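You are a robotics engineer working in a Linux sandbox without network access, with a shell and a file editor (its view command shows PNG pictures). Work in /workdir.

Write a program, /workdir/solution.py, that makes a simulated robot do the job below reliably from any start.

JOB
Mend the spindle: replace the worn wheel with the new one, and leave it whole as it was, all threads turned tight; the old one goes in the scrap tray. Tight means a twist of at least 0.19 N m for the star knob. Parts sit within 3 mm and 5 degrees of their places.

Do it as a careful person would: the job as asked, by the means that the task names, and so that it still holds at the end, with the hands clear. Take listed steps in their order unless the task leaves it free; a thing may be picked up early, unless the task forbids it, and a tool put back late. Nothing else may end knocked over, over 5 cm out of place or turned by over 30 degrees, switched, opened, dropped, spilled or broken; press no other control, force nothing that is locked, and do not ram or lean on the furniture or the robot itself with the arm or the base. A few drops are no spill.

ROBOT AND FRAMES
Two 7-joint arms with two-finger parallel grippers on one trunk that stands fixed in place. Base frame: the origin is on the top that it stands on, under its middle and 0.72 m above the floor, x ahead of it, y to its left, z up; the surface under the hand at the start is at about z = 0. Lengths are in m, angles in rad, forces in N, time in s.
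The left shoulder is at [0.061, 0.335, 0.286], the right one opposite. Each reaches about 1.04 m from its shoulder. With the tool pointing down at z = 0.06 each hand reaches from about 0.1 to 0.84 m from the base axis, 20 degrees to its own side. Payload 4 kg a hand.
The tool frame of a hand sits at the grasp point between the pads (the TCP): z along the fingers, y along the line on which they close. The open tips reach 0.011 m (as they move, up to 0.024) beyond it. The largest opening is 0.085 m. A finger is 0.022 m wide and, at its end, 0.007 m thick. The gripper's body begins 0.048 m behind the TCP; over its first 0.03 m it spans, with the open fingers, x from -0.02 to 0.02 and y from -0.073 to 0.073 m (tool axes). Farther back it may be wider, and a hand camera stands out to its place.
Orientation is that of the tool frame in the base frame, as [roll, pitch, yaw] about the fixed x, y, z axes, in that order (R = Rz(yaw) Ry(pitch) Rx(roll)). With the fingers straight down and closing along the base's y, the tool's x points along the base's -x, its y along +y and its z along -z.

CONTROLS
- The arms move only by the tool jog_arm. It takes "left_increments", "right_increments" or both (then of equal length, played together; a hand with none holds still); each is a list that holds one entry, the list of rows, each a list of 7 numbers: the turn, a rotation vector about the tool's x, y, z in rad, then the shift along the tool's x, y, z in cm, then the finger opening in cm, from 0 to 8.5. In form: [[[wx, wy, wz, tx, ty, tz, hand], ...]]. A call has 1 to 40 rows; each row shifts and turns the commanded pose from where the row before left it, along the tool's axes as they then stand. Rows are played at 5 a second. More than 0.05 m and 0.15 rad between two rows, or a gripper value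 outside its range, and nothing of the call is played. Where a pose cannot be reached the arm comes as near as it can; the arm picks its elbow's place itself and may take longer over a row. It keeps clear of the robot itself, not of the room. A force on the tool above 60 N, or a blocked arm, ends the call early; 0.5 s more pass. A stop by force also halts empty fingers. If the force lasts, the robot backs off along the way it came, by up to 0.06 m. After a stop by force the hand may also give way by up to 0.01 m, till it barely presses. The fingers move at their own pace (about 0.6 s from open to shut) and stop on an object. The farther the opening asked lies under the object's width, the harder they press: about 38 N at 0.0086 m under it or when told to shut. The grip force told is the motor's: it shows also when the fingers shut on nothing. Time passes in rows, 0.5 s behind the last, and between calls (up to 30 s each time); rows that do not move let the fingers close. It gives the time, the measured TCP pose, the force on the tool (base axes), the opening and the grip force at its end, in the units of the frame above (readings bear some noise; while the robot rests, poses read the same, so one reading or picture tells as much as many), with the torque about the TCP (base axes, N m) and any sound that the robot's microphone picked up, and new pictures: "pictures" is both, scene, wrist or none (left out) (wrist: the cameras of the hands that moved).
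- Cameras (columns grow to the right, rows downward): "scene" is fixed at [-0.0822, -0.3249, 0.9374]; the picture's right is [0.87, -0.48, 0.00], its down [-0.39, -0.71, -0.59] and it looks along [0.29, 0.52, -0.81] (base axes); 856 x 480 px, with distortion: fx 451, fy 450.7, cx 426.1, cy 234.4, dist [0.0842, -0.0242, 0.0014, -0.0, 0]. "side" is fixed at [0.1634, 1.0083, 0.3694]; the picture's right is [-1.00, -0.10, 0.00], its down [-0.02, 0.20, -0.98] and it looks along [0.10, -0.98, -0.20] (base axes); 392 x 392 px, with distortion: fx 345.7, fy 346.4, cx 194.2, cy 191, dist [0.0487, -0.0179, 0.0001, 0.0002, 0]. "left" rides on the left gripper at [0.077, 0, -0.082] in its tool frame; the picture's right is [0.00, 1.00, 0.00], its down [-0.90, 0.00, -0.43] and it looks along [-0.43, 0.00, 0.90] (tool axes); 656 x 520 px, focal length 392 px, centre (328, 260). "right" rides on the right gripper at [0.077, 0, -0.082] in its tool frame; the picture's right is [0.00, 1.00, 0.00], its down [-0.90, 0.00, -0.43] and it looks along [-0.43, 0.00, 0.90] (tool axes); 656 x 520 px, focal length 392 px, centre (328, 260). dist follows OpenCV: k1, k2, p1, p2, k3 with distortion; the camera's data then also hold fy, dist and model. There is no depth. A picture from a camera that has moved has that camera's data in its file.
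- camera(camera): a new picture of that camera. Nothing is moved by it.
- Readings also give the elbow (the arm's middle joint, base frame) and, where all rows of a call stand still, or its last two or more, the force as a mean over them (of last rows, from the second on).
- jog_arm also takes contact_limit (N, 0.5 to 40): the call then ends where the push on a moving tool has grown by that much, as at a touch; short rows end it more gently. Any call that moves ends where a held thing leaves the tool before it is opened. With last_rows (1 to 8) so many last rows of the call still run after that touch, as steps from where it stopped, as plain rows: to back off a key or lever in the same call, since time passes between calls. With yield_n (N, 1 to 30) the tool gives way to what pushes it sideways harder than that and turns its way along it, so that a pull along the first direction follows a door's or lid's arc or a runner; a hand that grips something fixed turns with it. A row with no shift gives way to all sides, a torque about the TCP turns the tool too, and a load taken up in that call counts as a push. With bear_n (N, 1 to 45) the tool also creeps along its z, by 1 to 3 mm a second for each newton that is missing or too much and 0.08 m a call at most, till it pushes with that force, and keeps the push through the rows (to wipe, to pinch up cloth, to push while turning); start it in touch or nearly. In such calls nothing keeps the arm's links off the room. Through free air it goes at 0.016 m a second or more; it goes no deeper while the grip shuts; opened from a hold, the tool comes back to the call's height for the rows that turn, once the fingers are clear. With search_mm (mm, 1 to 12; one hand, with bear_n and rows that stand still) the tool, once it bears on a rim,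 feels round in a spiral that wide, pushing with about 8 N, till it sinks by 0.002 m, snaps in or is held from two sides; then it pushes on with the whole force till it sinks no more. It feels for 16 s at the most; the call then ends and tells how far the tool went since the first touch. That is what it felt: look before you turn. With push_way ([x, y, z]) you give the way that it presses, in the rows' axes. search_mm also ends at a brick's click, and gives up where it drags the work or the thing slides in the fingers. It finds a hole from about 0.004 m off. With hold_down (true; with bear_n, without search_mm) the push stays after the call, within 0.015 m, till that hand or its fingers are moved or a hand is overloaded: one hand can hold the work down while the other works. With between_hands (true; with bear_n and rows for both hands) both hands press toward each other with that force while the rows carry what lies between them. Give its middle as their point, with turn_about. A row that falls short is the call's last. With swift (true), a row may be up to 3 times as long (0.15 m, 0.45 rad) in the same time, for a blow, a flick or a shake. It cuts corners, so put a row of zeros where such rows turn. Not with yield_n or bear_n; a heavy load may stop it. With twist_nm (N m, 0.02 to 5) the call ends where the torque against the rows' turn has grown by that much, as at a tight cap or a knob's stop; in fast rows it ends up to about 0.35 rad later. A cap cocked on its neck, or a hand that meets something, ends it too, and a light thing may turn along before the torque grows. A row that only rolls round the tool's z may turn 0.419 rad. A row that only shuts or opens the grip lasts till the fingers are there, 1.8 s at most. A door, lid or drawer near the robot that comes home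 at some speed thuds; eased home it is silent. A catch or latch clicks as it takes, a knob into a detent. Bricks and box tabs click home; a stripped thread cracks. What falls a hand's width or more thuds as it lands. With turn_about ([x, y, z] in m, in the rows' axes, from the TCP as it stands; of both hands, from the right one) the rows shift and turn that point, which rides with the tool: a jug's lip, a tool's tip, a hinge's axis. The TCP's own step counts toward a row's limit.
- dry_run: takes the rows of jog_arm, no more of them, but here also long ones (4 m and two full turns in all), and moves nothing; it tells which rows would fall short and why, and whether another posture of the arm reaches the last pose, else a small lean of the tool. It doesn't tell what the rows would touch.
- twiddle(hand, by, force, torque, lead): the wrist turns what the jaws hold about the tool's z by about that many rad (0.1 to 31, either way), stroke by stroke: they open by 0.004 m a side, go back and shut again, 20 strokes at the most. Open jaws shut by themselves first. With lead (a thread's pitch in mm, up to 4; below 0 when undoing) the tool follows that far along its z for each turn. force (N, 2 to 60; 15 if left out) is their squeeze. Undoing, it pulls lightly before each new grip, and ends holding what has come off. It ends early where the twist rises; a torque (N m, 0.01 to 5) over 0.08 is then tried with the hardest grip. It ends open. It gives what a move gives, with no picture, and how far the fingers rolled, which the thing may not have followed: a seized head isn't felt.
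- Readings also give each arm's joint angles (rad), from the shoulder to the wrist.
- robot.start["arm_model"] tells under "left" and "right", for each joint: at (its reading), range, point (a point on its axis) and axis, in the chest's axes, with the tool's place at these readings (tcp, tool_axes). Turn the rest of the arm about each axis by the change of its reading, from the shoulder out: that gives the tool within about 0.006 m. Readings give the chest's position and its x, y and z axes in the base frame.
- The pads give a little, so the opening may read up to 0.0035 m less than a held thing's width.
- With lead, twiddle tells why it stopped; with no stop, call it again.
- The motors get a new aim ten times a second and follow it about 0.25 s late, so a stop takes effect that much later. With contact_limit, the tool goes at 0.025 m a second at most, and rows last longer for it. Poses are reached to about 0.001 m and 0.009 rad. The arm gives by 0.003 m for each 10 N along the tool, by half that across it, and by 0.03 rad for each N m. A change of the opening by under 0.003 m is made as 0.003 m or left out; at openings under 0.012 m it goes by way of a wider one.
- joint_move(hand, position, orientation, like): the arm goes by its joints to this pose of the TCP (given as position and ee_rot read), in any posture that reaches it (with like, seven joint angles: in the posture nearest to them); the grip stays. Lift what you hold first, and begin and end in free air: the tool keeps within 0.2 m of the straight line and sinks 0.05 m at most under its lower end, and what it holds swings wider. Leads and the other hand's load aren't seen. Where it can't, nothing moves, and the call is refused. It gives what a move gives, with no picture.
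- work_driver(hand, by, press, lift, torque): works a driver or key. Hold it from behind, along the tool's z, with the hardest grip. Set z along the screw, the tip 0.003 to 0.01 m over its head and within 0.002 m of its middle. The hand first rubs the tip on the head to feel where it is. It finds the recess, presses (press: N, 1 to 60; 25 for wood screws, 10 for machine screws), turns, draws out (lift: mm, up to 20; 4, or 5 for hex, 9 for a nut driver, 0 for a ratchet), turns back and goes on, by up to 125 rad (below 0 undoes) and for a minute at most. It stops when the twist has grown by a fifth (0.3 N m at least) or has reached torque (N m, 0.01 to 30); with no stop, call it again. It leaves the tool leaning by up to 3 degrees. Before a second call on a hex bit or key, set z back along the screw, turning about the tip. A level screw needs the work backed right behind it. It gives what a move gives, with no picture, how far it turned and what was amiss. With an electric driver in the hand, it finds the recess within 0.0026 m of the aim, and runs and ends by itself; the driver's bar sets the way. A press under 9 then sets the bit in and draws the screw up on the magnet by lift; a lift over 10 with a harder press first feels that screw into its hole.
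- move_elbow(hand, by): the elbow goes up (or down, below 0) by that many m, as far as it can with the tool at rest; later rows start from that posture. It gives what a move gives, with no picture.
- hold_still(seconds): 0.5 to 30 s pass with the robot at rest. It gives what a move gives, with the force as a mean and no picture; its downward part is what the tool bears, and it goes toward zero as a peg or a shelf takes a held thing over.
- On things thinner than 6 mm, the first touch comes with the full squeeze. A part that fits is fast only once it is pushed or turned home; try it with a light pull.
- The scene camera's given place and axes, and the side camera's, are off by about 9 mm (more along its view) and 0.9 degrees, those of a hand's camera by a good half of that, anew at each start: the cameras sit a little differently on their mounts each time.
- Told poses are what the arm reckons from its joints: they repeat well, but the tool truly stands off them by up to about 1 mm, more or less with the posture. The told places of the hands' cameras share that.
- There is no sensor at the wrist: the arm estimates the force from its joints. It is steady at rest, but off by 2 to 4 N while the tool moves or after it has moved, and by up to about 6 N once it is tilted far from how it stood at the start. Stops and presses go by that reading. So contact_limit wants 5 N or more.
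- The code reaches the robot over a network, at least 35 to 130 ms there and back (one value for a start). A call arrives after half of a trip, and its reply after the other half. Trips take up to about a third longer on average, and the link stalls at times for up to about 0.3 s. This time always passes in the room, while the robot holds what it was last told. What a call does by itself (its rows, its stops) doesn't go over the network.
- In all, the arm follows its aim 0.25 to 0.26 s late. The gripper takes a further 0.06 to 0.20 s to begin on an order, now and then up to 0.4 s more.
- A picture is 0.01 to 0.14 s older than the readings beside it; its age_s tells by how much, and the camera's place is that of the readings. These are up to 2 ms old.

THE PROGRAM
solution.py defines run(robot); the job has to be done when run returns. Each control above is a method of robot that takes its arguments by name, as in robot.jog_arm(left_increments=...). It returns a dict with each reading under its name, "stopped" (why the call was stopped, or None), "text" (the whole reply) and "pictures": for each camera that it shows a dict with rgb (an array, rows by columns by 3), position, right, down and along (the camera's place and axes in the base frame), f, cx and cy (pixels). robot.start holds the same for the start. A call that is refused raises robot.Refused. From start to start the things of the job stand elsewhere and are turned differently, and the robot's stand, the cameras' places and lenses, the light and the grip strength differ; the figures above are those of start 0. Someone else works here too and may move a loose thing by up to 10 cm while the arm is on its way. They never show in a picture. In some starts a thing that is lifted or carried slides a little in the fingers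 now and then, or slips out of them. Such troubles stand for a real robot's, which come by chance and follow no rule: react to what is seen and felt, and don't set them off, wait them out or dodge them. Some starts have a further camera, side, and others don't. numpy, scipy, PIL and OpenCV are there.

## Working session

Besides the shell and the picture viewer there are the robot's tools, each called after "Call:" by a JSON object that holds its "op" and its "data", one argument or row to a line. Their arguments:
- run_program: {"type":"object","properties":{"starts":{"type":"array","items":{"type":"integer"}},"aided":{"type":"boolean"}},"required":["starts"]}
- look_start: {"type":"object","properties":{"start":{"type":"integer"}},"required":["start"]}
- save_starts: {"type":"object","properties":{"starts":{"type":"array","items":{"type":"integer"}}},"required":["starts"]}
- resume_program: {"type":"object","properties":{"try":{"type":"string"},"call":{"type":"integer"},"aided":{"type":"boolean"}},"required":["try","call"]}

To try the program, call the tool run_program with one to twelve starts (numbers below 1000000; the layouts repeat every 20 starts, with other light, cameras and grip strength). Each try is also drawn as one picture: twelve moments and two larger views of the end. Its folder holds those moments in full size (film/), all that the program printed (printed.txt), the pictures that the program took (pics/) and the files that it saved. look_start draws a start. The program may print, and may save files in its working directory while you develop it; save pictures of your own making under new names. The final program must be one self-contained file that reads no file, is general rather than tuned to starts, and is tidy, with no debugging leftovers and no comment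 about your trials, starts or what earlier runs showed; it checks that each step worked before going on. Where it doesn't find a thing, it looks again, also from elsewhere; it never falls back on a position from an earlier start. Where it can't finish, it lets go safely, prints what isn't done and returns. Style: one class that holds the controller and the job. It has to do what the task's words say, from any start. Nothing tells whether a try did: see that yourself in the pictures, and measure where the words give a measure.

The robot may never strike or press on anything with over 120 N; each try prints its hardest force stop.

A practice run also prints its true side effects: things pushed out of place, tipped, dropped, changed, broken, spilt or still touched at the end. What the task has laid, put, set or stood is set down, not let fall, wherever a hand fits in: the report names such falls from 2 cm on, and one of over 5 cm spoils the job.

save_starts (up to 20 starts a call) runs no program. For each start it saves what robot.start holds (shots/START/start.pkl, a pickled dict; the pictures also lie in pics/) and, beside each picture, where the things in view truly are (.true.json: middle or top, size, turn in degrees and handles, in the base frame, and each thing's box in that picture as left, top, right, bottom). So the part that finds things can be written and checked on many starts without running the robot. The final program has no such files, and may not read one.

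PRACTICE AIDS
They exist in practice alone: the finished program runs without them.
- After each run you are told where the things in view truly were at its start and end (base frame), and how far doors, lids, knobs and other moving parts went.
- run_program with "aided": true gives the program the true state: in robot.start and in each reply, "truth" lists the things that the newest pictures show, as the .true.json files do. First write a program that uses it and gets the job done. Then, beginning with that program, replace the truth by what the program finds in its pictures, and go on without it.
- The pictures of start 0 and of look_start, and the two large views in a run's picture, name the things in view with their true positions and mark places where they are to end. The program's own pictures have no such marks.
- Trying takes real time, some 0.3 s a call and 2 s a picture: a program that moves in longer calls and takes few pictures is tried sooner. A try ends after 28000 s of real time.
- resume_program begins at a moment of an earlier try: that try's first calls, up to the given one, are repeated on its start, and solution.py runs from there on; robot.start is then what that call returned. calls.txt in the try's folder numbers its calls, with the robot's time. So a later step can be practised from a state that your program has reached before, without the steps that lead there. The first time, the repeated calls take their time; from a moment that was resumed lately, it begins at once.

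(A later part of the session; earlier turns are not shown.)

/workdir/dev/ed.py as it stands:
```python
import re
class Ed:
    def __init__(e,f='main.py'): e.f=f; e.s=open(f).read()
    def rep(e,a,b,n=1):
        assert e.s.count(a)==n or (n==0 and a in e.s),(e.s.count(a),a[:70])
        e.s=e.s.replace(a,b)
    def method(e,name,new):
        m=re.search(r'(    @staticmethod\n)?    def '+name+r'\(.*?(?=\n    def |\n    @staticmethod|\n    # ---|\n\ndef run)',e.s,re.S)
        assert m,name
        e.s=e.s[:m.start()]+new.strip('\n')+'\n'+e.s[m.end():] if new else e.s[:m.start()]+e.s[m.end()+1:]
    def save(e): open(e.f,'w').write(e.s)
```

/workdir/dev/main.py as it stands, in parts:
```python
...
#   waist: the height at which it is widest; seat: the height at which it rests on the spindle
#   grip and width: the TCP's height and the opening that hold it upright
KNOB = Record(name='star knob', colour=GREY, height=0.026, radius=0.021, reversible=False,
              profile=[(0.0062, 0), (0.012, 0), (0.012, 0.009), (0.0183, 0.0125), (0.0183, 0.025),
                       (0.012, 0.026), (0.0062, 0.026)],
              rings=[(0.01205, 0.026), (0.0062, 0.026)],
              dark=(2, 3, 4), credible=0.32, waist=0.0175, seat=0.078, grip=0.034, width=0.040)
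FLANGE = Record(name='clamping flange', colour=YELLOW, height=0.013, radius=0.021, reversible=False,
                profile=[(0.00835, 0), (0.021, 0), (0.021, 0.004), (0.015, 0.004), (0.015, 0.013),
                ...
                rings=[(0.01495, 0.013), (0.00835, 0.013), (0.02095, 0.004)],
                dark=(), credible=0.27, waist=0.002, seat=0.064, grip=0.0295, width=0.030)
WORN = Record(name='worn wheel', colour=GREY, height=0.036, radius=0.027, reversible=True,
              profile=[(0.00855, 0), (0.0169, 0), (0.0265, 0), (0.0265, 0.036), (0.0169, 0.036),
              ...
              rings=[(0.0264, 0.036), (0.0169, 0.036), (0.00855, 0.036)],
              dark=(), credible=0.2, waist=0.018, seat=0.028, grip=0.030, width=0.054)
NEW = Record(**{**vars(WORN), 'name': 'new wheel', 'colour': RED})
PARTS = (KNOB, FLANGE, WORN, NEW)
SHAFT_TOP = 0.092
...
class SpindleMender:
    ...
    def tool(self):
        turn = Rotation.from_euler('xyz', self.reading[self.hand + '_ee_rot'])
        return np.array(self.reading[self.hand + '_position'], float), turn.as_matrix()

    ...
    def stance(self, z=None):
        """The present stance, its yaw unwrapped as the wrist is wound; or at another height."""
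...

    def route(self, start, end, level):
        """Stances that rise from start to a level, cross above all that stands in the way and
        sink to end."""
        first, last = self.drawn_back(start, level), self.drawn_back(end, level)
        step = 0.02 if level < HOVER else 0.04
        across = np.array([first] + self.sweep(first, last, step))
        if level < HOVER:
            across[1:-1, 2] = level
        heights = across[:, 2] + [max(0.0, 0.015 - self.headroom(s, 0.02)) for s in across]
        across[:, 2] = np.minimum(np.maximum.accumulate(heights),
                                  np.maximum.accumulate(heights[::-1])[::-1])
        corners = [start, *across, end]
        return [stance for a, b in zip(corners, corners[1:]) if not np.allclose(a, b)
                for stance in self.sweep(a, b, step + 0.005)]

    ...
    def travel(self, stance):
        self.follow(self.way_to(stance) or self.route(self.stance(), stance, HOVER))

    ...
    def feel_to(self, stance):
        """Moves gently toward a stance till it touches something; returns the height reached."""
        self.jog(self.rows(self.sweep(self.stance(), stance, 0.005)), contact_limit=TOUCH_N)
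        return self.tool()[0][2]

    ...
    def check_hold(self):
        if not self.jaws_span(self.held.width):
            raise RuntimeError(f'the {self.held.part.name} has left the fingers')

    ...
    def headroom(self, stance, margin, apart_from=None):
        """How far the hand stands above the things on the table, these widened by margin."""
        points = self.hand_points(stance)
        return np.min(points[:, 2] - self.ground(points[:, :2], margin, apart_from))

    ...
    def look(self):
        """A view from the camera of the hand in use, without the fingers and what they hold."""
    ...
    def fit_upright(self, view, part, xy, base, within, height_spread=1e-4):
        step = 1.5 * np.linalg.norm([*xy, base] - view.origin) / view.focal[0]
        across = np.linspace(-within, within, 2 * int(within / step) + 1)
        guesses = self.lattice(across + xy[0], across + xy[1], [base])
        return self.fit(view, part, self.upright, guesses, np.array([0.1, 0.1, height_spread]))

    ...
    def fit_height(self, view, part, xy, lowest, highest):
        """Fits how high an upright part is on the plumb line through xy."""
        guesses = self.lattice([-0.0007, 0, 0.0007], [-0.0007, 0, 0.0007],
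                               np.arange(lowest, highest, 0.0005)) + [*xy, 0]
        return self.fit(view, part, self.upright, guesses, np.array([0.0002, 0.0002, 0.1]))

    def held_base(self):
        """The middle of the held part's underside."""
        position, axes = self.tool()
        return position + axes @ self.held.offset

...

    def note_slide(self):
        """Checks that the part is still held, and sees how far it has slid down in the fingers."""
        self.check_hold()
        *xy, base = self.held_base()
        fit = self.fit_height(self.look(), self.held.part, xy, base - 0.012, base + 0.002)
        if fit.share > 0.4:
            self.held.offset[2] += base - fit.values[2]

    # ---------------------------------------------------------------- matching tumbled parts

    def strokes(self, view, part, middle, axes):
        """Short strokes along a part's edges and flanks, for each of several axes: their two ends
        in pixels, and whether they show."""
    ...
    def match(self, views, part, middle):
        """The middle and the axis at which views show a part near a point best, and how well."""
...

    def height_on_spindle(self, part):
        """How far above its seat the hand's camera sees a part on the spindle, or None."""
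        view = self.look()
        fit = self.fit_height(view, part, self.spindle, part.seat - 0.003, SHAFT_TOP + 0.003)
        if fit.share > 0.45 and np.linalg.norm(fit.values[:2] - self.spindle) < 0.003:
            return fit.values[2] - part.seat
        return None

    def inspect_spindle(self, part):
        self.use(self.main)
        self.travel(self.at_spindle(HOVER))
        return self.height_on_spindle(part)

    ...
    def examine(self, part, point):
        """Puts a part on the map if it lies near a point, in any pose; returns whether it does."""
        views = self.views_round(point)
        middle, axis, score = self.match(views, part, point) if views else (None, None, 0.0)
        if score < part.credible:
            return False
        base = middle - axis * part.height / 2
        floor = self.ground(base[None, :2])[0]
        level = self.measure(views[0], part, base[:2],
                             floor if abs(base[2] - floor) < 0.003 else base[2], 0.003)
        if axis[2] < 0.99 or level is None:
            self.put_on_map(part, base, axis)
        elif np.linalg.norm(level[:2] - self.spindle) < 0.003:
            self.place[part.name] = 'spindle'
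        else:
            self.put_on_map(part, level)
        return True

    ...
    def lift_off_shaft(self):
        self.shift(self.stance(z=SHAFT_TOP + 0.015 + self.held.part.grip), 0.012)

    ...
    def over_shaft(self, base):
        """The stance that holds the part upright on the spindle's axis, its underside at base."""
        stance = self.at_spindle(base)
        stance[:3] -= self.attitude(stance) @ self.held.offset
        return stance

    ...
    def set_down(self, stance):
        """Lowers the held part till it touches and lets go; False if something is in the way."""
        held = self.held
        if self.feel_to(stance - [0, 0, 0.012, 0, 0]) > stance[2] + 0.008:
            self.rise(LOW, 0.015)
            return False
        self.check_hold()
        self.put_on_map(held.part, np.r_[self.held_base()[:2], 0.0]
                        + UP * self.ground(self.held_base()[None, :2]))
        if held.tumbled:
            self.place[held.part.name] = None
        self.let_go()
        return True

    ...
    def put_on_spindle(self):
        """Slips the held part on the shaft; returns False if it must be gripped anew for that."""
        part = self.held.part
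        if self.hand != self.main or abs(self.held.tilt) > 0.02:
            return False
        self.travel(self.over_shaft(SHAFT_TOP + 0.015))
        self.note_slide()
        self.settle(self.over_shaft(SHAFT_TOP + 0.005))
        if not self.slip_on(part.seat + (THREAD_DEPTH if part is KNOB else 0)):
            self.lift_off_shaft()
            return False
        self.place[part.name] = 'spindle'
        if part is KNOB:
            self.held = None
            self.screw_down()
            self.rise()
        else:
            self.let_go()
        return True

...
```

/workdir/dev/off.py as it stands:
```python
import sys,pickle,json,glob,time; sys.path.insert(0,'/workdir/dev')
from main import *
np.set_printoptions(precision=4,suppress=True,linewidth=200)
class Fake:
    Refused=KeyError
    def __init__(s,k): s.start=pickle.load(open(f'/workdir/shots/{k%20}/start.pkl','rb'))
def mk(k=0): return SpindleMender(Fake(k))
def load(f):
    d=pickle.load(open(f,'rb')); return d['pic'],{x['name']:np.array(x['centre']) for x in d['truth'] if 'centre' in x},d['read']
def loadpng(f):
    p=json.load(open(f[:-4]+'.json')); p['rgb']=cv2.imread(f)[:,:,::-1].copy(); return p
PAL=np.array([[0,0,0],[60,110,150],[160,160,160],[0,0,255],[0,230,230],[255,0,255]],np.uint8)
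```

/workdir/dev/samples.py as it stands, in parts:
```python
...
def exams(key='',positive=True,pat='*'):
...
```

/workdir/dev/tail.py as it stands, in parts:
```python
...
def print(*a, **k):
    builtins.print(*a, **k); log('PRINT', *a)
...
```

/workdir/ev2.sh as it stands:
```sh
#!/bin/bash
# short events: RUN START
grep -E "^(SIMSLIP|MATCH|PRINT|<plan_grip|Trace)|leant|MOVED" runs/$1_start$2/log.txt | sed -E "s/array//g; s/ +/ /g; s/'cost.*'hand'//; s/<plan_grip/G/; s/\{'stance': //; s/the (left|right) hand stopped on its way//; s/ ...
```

View /workdir/v.png

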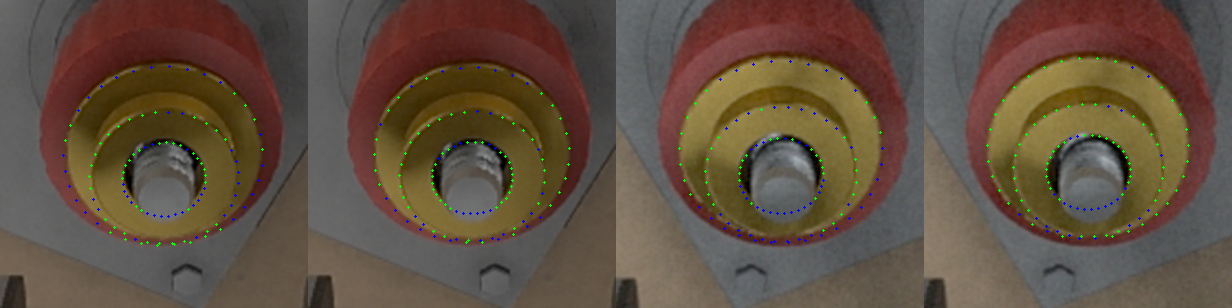

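```bash
cd /workdir/dev && cat > p7.py <<'EOF'
from ed import Ed
e=Ed()
e.rep('''#   grip and width: the TCP's height and the opening that hold it upright
''','''#   grip and width: the TCP's height and the opening that hold it upright
#   slide: how far it can slide down in that grip before it falls
''')
e.rep("              dark=(2, 3, 4), credible=0.32, waist=0.0175, seat=0.078, grip=0.034, width=0.040)",
      "              dark=(2, 3, 4), credible=0.32, waist=0.0175, seat=0.078,\n              grip=0.034, width=0.040, slide=0.013)")
e.rep("                dark=(), credible=0.27, waist=0.002, seat=0.064, grip=0.0295, width=0.030)",
      "                dark=(), credible=0.27, waist=0.002, seat=0.064,\n                grip=0.0295, width=0.030, slide=0.007)")
e.rep("              dark=(), credible=0.2, waist=0.018, seat=0.028, grip=0.030, width=0.054)",
      "              dark=(), credible=0.2, waist=0.018, seat=0.028,\n              grip=0.030, width=0.054, slide=0.027)")
e.rep('''    def route(self, start, end, level):''','''    def clearance(self):
        """The height to keep above things, so that even a load that slides down passes them."""
        return max(0.015, self.held.part.slide + 0.005 if self.held else 0)

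    def route(self, start, end, level):''')
e.rep("[max(0.0, 0.015 - self.headroom(s, 0.02)) for s in across]","[max(self.clearance() - self.headroom(s, 0.02), 0) for s in across]")
e.rep("self.stance(z=SHAFT_TOP + 0.015 + self.held.part.grip), 0.012)","self.stance(z=SHAFT_TOP + self.clearance() + self.held.part.grip), 0.012)")
e.rep("self.travel(self.over_shaft(SHAFT_TOP + 0.015))","self.travel(self.over_shaft(SHAFT_TOP + self.clearance()))")
e.method('note_slide','''
    def note_slide(self):
        """Checks that the part is still held, and sees how far it has slid down in the fingers.
        Returns that, or None if the picture doesn't tell."""
        self.check_hold()
        part, (*xy, base) = self.held.part, self.held_base()
        fit = self.fit_height(self.look(), part, xy, base - part.slide - 0.002, base + 0.002)
        if fit.share < 0.4:
            return None
        self.held.offset += self.tool()[1][2] * (fit.values[2] - base)
        return base - fit.values[2]
''')
e.rep('''        held = self.held
        if self.feel_to(stance - [0, 0, 0.012, 0, 0]) > stance[2] + 0.008:
''','''        held = self.held
        slide = None if held.tumbled else self.note_slide()
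        highest = stance[2] + 0.008 + (held.part.slide if slide is None else slide)
        if self.feel_to(stance - [0, 0, 0.012, 0, 0]) > highest:
''')
e.method('height_on_spindle','''
    def height_on_spindle(self, part):
        """How far above its seat the hand's camera sees a part on the spindle, or None."""
        view = self.look()
        fits = [self.fit_height(view, part, self.spindle, part.seat - 0.003, SHAFT_TOP + 0.003)]
        if part is not KNOB:  # it has some play on the shaft
            fits.append(self.fit_upright(view, part, self.spindle, part.seat, 0.002))
        fit = max(fits, key=lambda fit: fit.share)
        if fit.share > 0.45 and np.linalg.norm(fit.values[:2] - self.spindle) < 0.003:
            return fit.values[2] - part.seat
        return None
''')
e.rep('''        middle, axis, score = self.match(views, part, point) if views else (None, None, 0.0)
        if score < part.credible:
''','''        if not views:
            return False
        middle, axis, score = self.match(views, part, point)
        if np.any(abs(middle - point) > [0.03, 0.03, 0.018]):  # a better match may lie beyond
            middle, axis, score = self.match(views, part, middle)
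        if score < part.credible:
''')
e.save()
EOF
python3 p7.py && python3 -c "import main" && awk 'length>100{print FNR": "$0}' main.py; cat > t11.py <<'EOF'
from samples import *
# re-centring on the stored examinations: does it create false positives?
out=[]
for d,m,views,part in exams('',None,'03*'):
    m.plate=d['plate']; m.tray=d['tray']
    mid,ax,sc=d['out']; c=d['truth'][d['part']]
    if np.any(abs(mid-d['point'])>[0.03,0.03,0.018]):
        m2,a2,s2=m.match(views,part,mid)
        out.append((s2-part.credible,d['file'],part.name[:6],round(sc,2),round(s2,2),((m2-c[0])*1000).round(),round(np.degrees(np.arccos(a2[2]))),c[1]))
for o in sorted(out,key=lambda o:-o[0])[:22]: print(*o[1:])
print(len(out))
EOF
time python3 t11.py
```

```text
030/23_4 clampi 0.88 0.88 [-0. -0.  0.] 177 180
030/23_11 clampi 0.83 0.83 [-1.  1. -1.] 178 180
030/39_2 clampi 0.81 0.81 [-0.  1. -1.] 180 180
030/21_2 clampi 0.81 0.81 [-0.  1. -1.] 180 180
030/22_3 clampi 0.79 0.79 [ 1. -0.  0.] 170 180
030/26_3 clampi 0.77 0.77 [ 0.  1. -1.] 179 180
031/109_2 new wh 0.29 0.7 [ 0. -0.  0.] 24 25
030/23_12 clampi 0.77 0.77 [-1.  0.  0.] 178 180
031/109_1 new wh 0.29 0.69 [-1. -0.  0.] 25 25
030/30_11 clampi 0.61 0.61 [-0. -1. -1.] 0 0
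030/23_14 clampi 0.57 0.6 [-0.  0. -0.] 0 0
031/101_3 clampi 0.6 0.6 [ 0.  0. -1.] 3 0
030/21_3 clampi 0.59 0.59 [-0.  2. -1.] 0 0
031/109_6 clampi 0.58 0.58 [-0. -0.  0.] 0 0
031/101_5 clampi 0.57 0.57 [ 1. -1.  0.] 2 0
031/109_8 clampi 0.57 0.57 [ 0. -1. -1.] 0 0
030/23_13 clampi 0.56 0.56 [ 0. -0.  0.] 0 0
031/101_6 clampi 0.55 0.55 [-0.  0. -1.] 0 0
031/100_1 clampi 0.52 0.54 [-0.  1.  1.] 1 0
030/39_3 clampi 0.51 0.52 [-0. -0. -1.] 2 0
030/26_4 clampi 0.51 0.51 [ 0. -0. -1.] 2 0
030/30_2 clampi 0.21 0.21 [ 88. 282.  51.] 2 180
46
real	7m50.680s
user	7m40.240s
sys	0m10.230s
```

```bash
cd /workdir/dev && sed -i 's/> \[0.03, 0.03, 0.018\]):/> [0.034, 0.034, 0.022]):/' main.py && grep -n "0.034, 0.034" main.py && cp main.py main_032.py; cat main.py tail.py > ../solution.py
```

```text
924:        if np.any(abs(middle - point) > [0.034, 0.034, 0.022]):  # a better match may lie beyond
```

Call:
{"op": "run_program", "data": {
  "starts": [103,109,110,111,112,113,114,115,116,117,118,119],
  "aided": true
}}

```text
start 103: the program ran to its end; ended at 804 s after 386 calls; force stops 0; side effects: none; picture: runs/032_start103/film.png
truly, at the start (base frame, m): spacer ring middle [0.243, -0.03, 0.024], turned -90.0 degrees; new wheel middle [0.236, 0.179, 0.018], turned -80.0 degrees; clamping flange middle [0.243, -0.03, 0.071], turned -90.0 degrees; star knob middle [0.243, -0.03, 0.091], turned -90.0 degrees; worn wheel middle [0.243, -0.03, 0.046], turned -90.0 degrees; scrap tray top [0.268, -0.25, 0.004], turned -90.0 degrees; leaflet middle [0.536, 0.041, 0.133], turned -99.0 degrees; scrap tray middle [0.268, -0.25, 0.013], turned -90.0 degrees
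truly, at the end (base frame, m): spacer ring middle [0.243, -0.03, 0.024], turned -90.0 degrees; new wheel middle [0.242, -0.03, 0.046], turned 137.0 degrees; clamping flange middle [0.243, -0.031, 0.071], turned -90.0 degrees; star knob middle [0.243, -0.03, 0.091], turned -78.0 degrees; worn wheel middle [0.267, -0.243, 0.022], turned -80.0 degrees; scrap tray top [0.268, -0.25, 0.004], turned -90.0 degrees
The spindle is mended and the worn wheel is in the scrap tray.

start 109: the program ran to its end; ended at 748 s after 348 calls; force stops 0; side effects: none; picture: runs/032_start109/film.png
truly, at the start (base frame, m): spacer ring middle [0.243, 0.02, 0.024], turned -90.0 degrees; new wheel middle [0.158, -0.028, 0.018], turned 72.0 degrees; clamping flange middle [0.243, 0.02, 0.071], turned -90.0 degrees; star knob middle [0.243, 0.02, 0.091], turned -90.0 degrees; worn wheel middle [0.243, 0.02, 0.046], turned -90.0 degrees; scrap tray top [0.268, -0.2, 0.004], turned -90.0 degrees; leaflet middle [0.509, -0.068, 0.133], turned -103.0 degrees; scrap tray middle [0.268, -0.2, 0.013], turned -90.0 degrees
truly, at the end (base frame, m): spacer ring middle [0.243, 0.02, 0.024], turned -90.0 degrees; new wheel middle [0.243, 0.02, 0.046], turned 122.0 degrees; clamping flange middle [0.243, 0.019, 0.071], turned -107.0 degrees; star knob middle [0.243, 0.02, 0.091], turned 152.0 degrees; worn wheel middle [0.267, -0.197, 0.022], turned -86.0 degrees; scrap tray top [0.268, -0.2, 0.004], turned -90.0 degrees
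The spindle is mended and the worn wheel is in the scrap tray.

start 110: the program ran to its end; ended at 996 s after 502 calls; force stops 0; side effects: none; picture: runs/032_start110/film.png
truly, at the start (base frame, m): spacer ring middle [0.193, 0.07, 0.024], turned -90.0 degrees; new wheel middle [0.321, 0.217, 0.018], turned 8.0 degrees; clamping flange middle [0.193, 0.07, 0.071], turned -90.0 degrees; star knob middle [0.193, 0.07, 0.091], turned -90.0 degrees; worn wheel middle [0.193, 0.07, 0.046], turned -90.0 degrees; scrap tray top [0.218, -0.15, 0.004], turned -90.0 degrees; leaflet middle [0.504, 0.023, 0.133], turned -84.0 degrees; scrap tray middle [0.218, -0.15, 0.013], turned -90.0 degrees
truly, at the end (base frame, m): spacer ring middle [0.193, 0.07, 0.024], turned -90.0 degrees; new wheel middle [0.193, 0.07, 0.046], turned 159.0 degrees; clamping flange middle [0.193, 0.07, 0.071], turned -85.0 degrees; star knob middle [0.193, 0.07, 0.091], turned 157.0 degrees; worn wheel middle [0.218, -0.15, 0.022], turned -81.0 degrees; scrap tray top [0.218, -0.15, 0.004], turned -90.0 degrees
new wheel: the new wheel is not where it was
The spindle is mended and the worn wheel is in the scrap tray.

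start 111: the program ran to its end; ended at 837 s after 391 calls; force stops 0; side effects: none; picture: runs/032_start111/film.png
truly, at the start (base frame, m): spacer ring middle [0.243, 0.02, 0.024], turned -90.0 degrees; new wheel middle [0.338, 0.23, 0.018], turned 73.0 degrees; clamping flange middle [0.243, 0.02, 0.071], turned -90.0 degrees; star knob middle [0.243, 0.02, 0.091], turned -90.0 degrees; worn wheel middle [0.243, 0.02, 0.046], turned -90.0 degrees; scrap tray top [0.268, -0.2, 0.004], turned -90.0 degrees; leaflet middle [0.561, -0.081, 0.133], turned -101.0 degrees; scrap tray middle [0.268, -0.2, 0.013], turned -90.0 degrees
truly, at the end (base frame, m): spacer ring middle [0.243, 0.02, 0.024], turned -90.0 degrees; new wheel middle [0.244, 0.02, 0.046], turned 38.0 degrees; clamping flange middle [0.243, 0.02, 0.071], turned -52.0 degrees; star knob middle [0.243, 0.02, 0.091], turned 144.0 degrees; worn wheel middle [0.268, -0.201, 0.022], turned -116.0 degrees; scrap tray top [0.268, -0.2, 0.004], turned -90.0 degrees
clamping flange: the clamping flange is not where it was
The spindle is mended and the worn wheel is in the scrap tray.

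start 112: the program ran to its end; ended at 727 s after 328 calls; force stops 0; side effects: none; picture: runs/032_start112/film.png
truly, at the start (base frame, m): spacer ring middle [0.243, 0.02, 0.024], turned -90.0 degrees; new wheel middle [0.356, 0.151, 0.018], turned -1.0 degrees; clamping flange middle [0.243, 0.02, 0.071], turned -90.0 degrees; star knob middle [0.243, 0.02, 0.091], turned -90.0 degrees; worn wheel middle [0.243, 0.02, 0.046], turned -90.0 degrees; scrap tray top [0.268, -0.2, 0.004], turned -90.0 degrees; leaflet middle [0.539, 0.003, 0.133], turned -91.0 degrees; scrap tray middle [0.268, -0.2, 0.013], turned -90.0 degrees
truly, at the end (base frame, m): spacer ring middle [0.243, 0.02, 0.024], turned -90.0 degrees; new wheel middle [0.243, 0.019, 0.046], turned -30.0 degrees; clamping flange middle [0.243, 0.02, 0.071], turned -90.0 degrees; star knob middle [0.243, 0.02, 0.091], turned 150.0 degrees; worn wheel middle [0.268, -0.198, 0.022], turned -81.0 degrees; scrap tray top [0.268, -0.2, 0.004], turned -90.0 degrees
The spindle is mended and the worn wheel is in the scrap tray.

start 113: the program ran to its end; ended at 1245 s after 736 calls; force stops 0; side effects: none; picture: runs/032_start113/film.png
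truly, at the start (base frame, m): new wheel middle [0.374, 0.029, 0.018], turned -81.0 degrees; clamping flange middle [0.243, -0.03, 0.071], turned -90.0 degrees; star knob middle [0.243, -0.03, 0.091], turned -90.0 degrees; worn wheel middle [0.243, -0.03, 0.046], turned -90.0 degrees; scrap tray top [0.268, -0.25, 0.004], turned -90.0 degrees; leaflet middle [0.548, 0.033, 0.133], turned -92.0 degrees; scrap tray middle [0.268, -0.25, 0.013], turned -90.0 degrees
truly, at the end (base frame, m): spacer ring middle [0.243, -0.031, 0.024], turned -90.0 degrees; new wheel middle [0.243, -0.03, 0.046], turned -108.0 degrees; clamping flange middle [0.243, -0.03, 0.071], turned -80.0 degrees; star knob middle [0.243, -0.03, 0.091], turned 75.0 degrees; worn wheel middle [0.267, -0.247, 0.022], turned -80.0 degrees; scrap tray top [0.268, -0.25, 0.004], turned -90.0 degrees
clamping flange: the clamping flange has left the fingers
star knob: the left hand stopped on its way: stopped in row 4 (left hand): the held thing left the tool; the commanded pose is now the measured one
star knob: the star knob has left the fingers
The spindle is mended and the worn wheel is in the scrap tray.

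start 114: the program ran to its end; ended at 977 s after 512 calls; force stops 0; side effects: none; picture: runs/032_start114/film.png
truly, at the start (base frame, m): spacer ring middle [0.193, 0.02, 0.024], turned -90.0 degrees; new wheel middle [0.28, 0.185, 0.018], turned -25.0 degrees; clamping flange middle [0.193, 0.02, 0.071], turned -90.0 degrees; star knob middle [0.193, 0.02, 0.091], turned -90.0 degrees; worn wheel middle [0.193, 0.02, 0.046], turned -90.0 degrees; scrap tray top [0.218, -0.2, 0.004], turned -90.0 degrees; leaflet middle [0.522, 0.029, 0.133], turned -84.0 degrees; scrap tray middle [0.218, -0.2, 0.013], turned -90.0 degrees
truly, at the end (base frame, m): spacer ring middle [0.193, 0.02, 0.024], turned -90.0 degrees; new wheel middle [0.193, 0.02, 0.046], turned -77.0 degrees; clamping flange middle [0.193, 0.02, 0.071], turned -90.0 degrees; star knob middle [0.193, 0.02, 0.091], turned -33.0 degrees; worn wheel middle [0.22, -0.198, 0.022], turned -114.0 degrees; scrap tray top [0.218, -0.2, 0.004], turned -90.0 degrees
new wheel: the new wheel is not where it was
The spindle is mended and the worn wheel is in the scrap tray.

start 115: the program ran to its end; ended at 1133 s after 567 calls; force stops 0; side effects: none; picture: runs/032_start115/film.png
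truly, at the start (base frame, m): spacer ring middle [0.243, -0.03, 0.024], turned -90.0 degrees; new wheel middle [0.353, 0.129, 0.018], turned 97.0 degrees; clamping flange middle [0.243, -0.03, 0.071], turned -90.0 degrees; star knob middle [0.243, -0.03, 0.091], turned -90.0 degrees; worn wheel middle [0.243, -0.03, 0.046], turned -90.0 degrees; scrap tray top [0.268, -0.25, 0.004], turned -90.0 degrees; leaflet middle [0.536, 0.082, 0.133], turned -81.0 degrees; scrap tray middle [0.268, -0.25, 0.013], turned -90.0 degrees
truly, at the end (base frame, m): spacer ring middle [0.243, -0.03, 0.024], turned -90.0 degrees; new wheel middle [0.243, -0.031, 0.046], turned 103.0 degrees; clamping flange middle [0.243, -0.031, 0.071], turned -90.0 degrees; star knob middle [0.243, -0.03, 0.091], turned 154.0 degrees; worn wheel middle [0.27, -0.248, 0.022], turned -79.0 degrees; scrap tray top [0.268, -0.25, 0.004], turned -90.0 degrees
star knob: the star knob has left the fingers
clamping flange: the left hand stopped on its way: stopped in row 4 (left hand): the held thing left the tool; the commanded pose is now the measured one
clamping flange: the left hand stopped on its way: stopped in row 1 (left hand): the held thing left the tool; the commanded pose is now the measured one
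star knob: the star knob is not where it was
The spindle is mended and the worn wheel is in the scrap tray.

start 116: the program ran to its end; ended at 996 s after 513 calls; force stops 0; side effects: none; picture: runs/032_start116/film.png
truly, at the start (base frame, m): spacer ring middle [0.243, 0.02, 0.024], turned -90.0 degrees; new wheel middle [0.275, 0.31, 0.018], turned -110.0 degrees; clamping flange middle [0.243, 0.02, 0.071], turned -90.0 degrees; star knob middle [0.243, 0.02, 0.091], turned -90.0 degrees; worn wheel middle [0.243, 0.02, 0.046], turned -90.0 degrees; scrap tray top [0.268, -0.2, 0.004], turned -90.0 degrees; leaflet middle [0.53, 0.008, 0.133], turned -75.0 degrees; scrap tray middle [0.268, -0.2, 0.013], turned -90.0 degrees
truly, at the end (base frame, m): spacer ring middle [0.243, 0.02, 0.024], turned -90.0 degrees; new wheel middle [0.243, 0.019, 0.046], turned 153.0 degrees; clamping flange middle [0.243, 0.02, 0.071], turned -90.0 degrees; star knob middle [0.243, 0.02, 0.091], turned 150.0 degrees; worn wheel middle [0.266, -0.195, 0.022], turned -99.0 degrees; scrap tray top [0.268, -0.2, 0.004], turned -90.0 degrees
new wheel: the new wheel is not where it was
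The spindle is mended and the worn wheel is in the scrap tray.

start 117: the program ran to its end; ended at 818 s after 391 calls; force stops 0; side effects: none; picture: runs/032_start117/film.png
truly, at the start (base frame, m): spacer ring middle [0.243, 0.02, 0.024], turned -90.0 degrees; new wheel middle [0.217, 0.158, 0.018], turned -37.0 degrees; clamping flange middle [0.243, 0.02, 0.071], turned -90.0 degrees; star knob middle [0.243, 0.02, 0.091], turned -90.0 degrees; worn wheel middle [0.243, 0.02, 0.046], turned -90.0 degrees; scrap tray top [0.268, -0.2, 0.004], turned -90.0 degrees; leaflet middle [0.509, -0.059, 0.133], turned -107.0 degrees; scrap tray middle [0.268, -0.2, 0.013], turned -90.0 degrees
truly, at the end (base frame, m): spacer ring middle [0.243, 0.02, 0.024], turned -90.0 degrees; new wheel middle [0.244, 0.02, 0.046], turned -46.0 degrees; clamping flange middle [0.243, 0.021, 0.071], turned -90.0 degrees; star knob middle [0.243, 0.02, 0.091], turned 146.0 degrees; worn wheel middle [0.265, -0.196, 0.022], turned -136.0 degrees; scrap tray top [0.268, -0.2, 0.004], turned -90.0 degrees
The spindle is mended and the worn wheel is in the scrap tray.

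start 118: the program ran to its end; ended at 863 s after 425 calls; force stops 0; side effects: none; picture: runs/032_start118/film.png
truly, at the start (base frame, m): spacer ring middle [0.243, 0.02, 0.024], turned -90.0 degrees; new wheel middle [0.108, 0.04, 0.018], turned 64.0 degrees; clamping flange middle [0.243, 0.02, 0.071], turned -90.0 degrees; star knob middle [0.243, 0.02, 0.091], turned -90.0 degrees; worn wheel middle [0.243, 0.02, 0.046], turned -90.0 degrees; scrap tray top [0.268, -0.2, 0.004], turned -90.0 degrees; leaflet middle [0.548, 0.049, 0.133], turned -102.0 degrees; scrap tray middle [0.268, -0.2, 0.013], turned -90.0 degrees
truly, at the end (base frame, m): spacer ring middle [0.243, 0.02, 0.024], turned -90.0 degrees; new wheel middle [0.243, 0.019, 0.046], turned 85.0 degrees; clamping flange middle [0.243, 0.02, 0.071], turned -90.0 degrees; star knob middle [0.243, 0.02, 0.091], turned 144.0 degrees; worn wheel middle [0.269, -0.198, 0.022], turned -99.0 degrees; scrap tray top [0.268, -0.2, 0.004], turned -90.0 degrees
star knob: the star knob is not where it was
The spindle is mended and the worn wheel is in the scrap tray.

start 119: the program ran to its end; ended at 1316 s after 871 calls; force stops 0; side effects: none; picture: runs/032_start119/film.png
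truly, at the start (base frame, m): spacer ring middle [0.193, -0.03, 0.024], turned -90.0 degrees; new wheel middle [0.063, 0.222, 0.018], turned -42.0 degrees; clamping flange middle [0.193, -0.03, 0.071], turned -90.0 degrees; star knob middle [0.193, -0.03, 0.091], turned -90.0 degrees; worn wheel middle [0.193, -0.03, 0.046], turned -90.0 degrees; scrap tray top [0.218, -0.25, 0.004], turned -90.0 degrees; leaflet middle [0.503, -0.022, 0.133], turned -87.0 degrees; scrap tray middle [0.218, -0.25, 0.013], turned -90.0 degrees
truly, at the end (base frame, m): spacer ring middle [0.193, -0.03, 0.024], turned -90.0 degrees; new wheel middle [0.193, -0.031, 0.046], turned -4.0 degrees; clamping flange middle [0.193, -0.03, 0.071], turned -89.0 degrees; star knob middle [0.193, -0.03, 0.091], turned 155.0 degrees; worn wheel middle [0.217, -0.244, 0.022], turned -95.0 degrees; scrap tray top [0.218, -0.25, 0.004], turned -90.0 degrees
new wheel: the new wheel has left the fingers
new wheel: the new wheel has left the fingers
new wheel: the new wheel has left the fingers
The spindle is mended and the worn wheel is in the scrap tray.
```

```bash
cd /workdir; ls dev runs | head -100; wc -l dev/main.py; ./ev2.sh 032 119
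```

```text
dev:
col.py
d1.py
d2.py
d3.py
d4.py
d5.py
d6.py
e1.py
e10.py
e11.py
e2.py
e3.py
e4.py
e5.py
e6.py
e7.py
e8.py
e9.py
ed.py
est.py
fk.py
lib0.py
main.py
main_014.py
main_016.py
main_022.py
main_026.py
main_031.py
main_032.py
off.py
p1.py
p2.py
p3.py
p4.py
p5.py
p6.py
p7.py
samples.py
t1.py
t10.py
t11.py
t2.py
t3.py
t4.py
t5.py
t6.py
t7.py
t9.py
tail.py

runs:
002_start0
003_start0
004_start0
005_start0
006_start0
007_start0
008_start0
009_start0
010_start1
010_start18
010_start19
010_start2
011_start12
011_start13
011_start24
011_start25
011_start32
011_start33
011_start4
011_start5
012_start0
012_start1
012_start19
012_start3
013_start1
014_start0
014_start1
014_start19
014_start2
014_start3
014_start9
015_start2
016_start0
016_start19
016_start2
017_start20
018_start20
019_start40
019_start43
020_start43
021_start43
022_start41
022_start44
022_start45
022_start46
022_start47
022_start48
022_start50
1381 dev/main.py
G new wheel = '[ 0.0612 0.216 0.0272 -1.574 -0.6 ]', left: '0.054', : '-0.6'}
PRINT new wheel: the new wheel has left the fingers
MATCH new wheel 2 0.73 tilt 1 true (0, ([0.062, 0.222, 0.018]), ([1., 1., 0.]))
G new wheel = '[ 0.0631 0.2143 0.0272 -1.5585 -0.6 ]', left: '0.054', : '-0.6'}
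PRINT new wheel: the new wheel has left the fingers
MATCH new wheel 2 0.72 tilt 0 true (0, ([0.064, 0.223, 0.018]), ([ 1., 1., -1.]))
G new wheel = '[ 0.0655 0.2155 0.0272 -1.5381 -0.6 ]', left: '0.054', : '-0.5999999999999999'}
PRINT new wheel: the new wheel has left the fingers
MATCH new wheel 2 0.72 tilt 2 true (0, ([0.061, 0.223, 0.018]), ([2., 0., 0.]))
G new wheel = '[ 0.0626 0.2147 0.0272 -1.5623 -0.6 ]', left: '0.054', : '-0.5999999999999999'}
```

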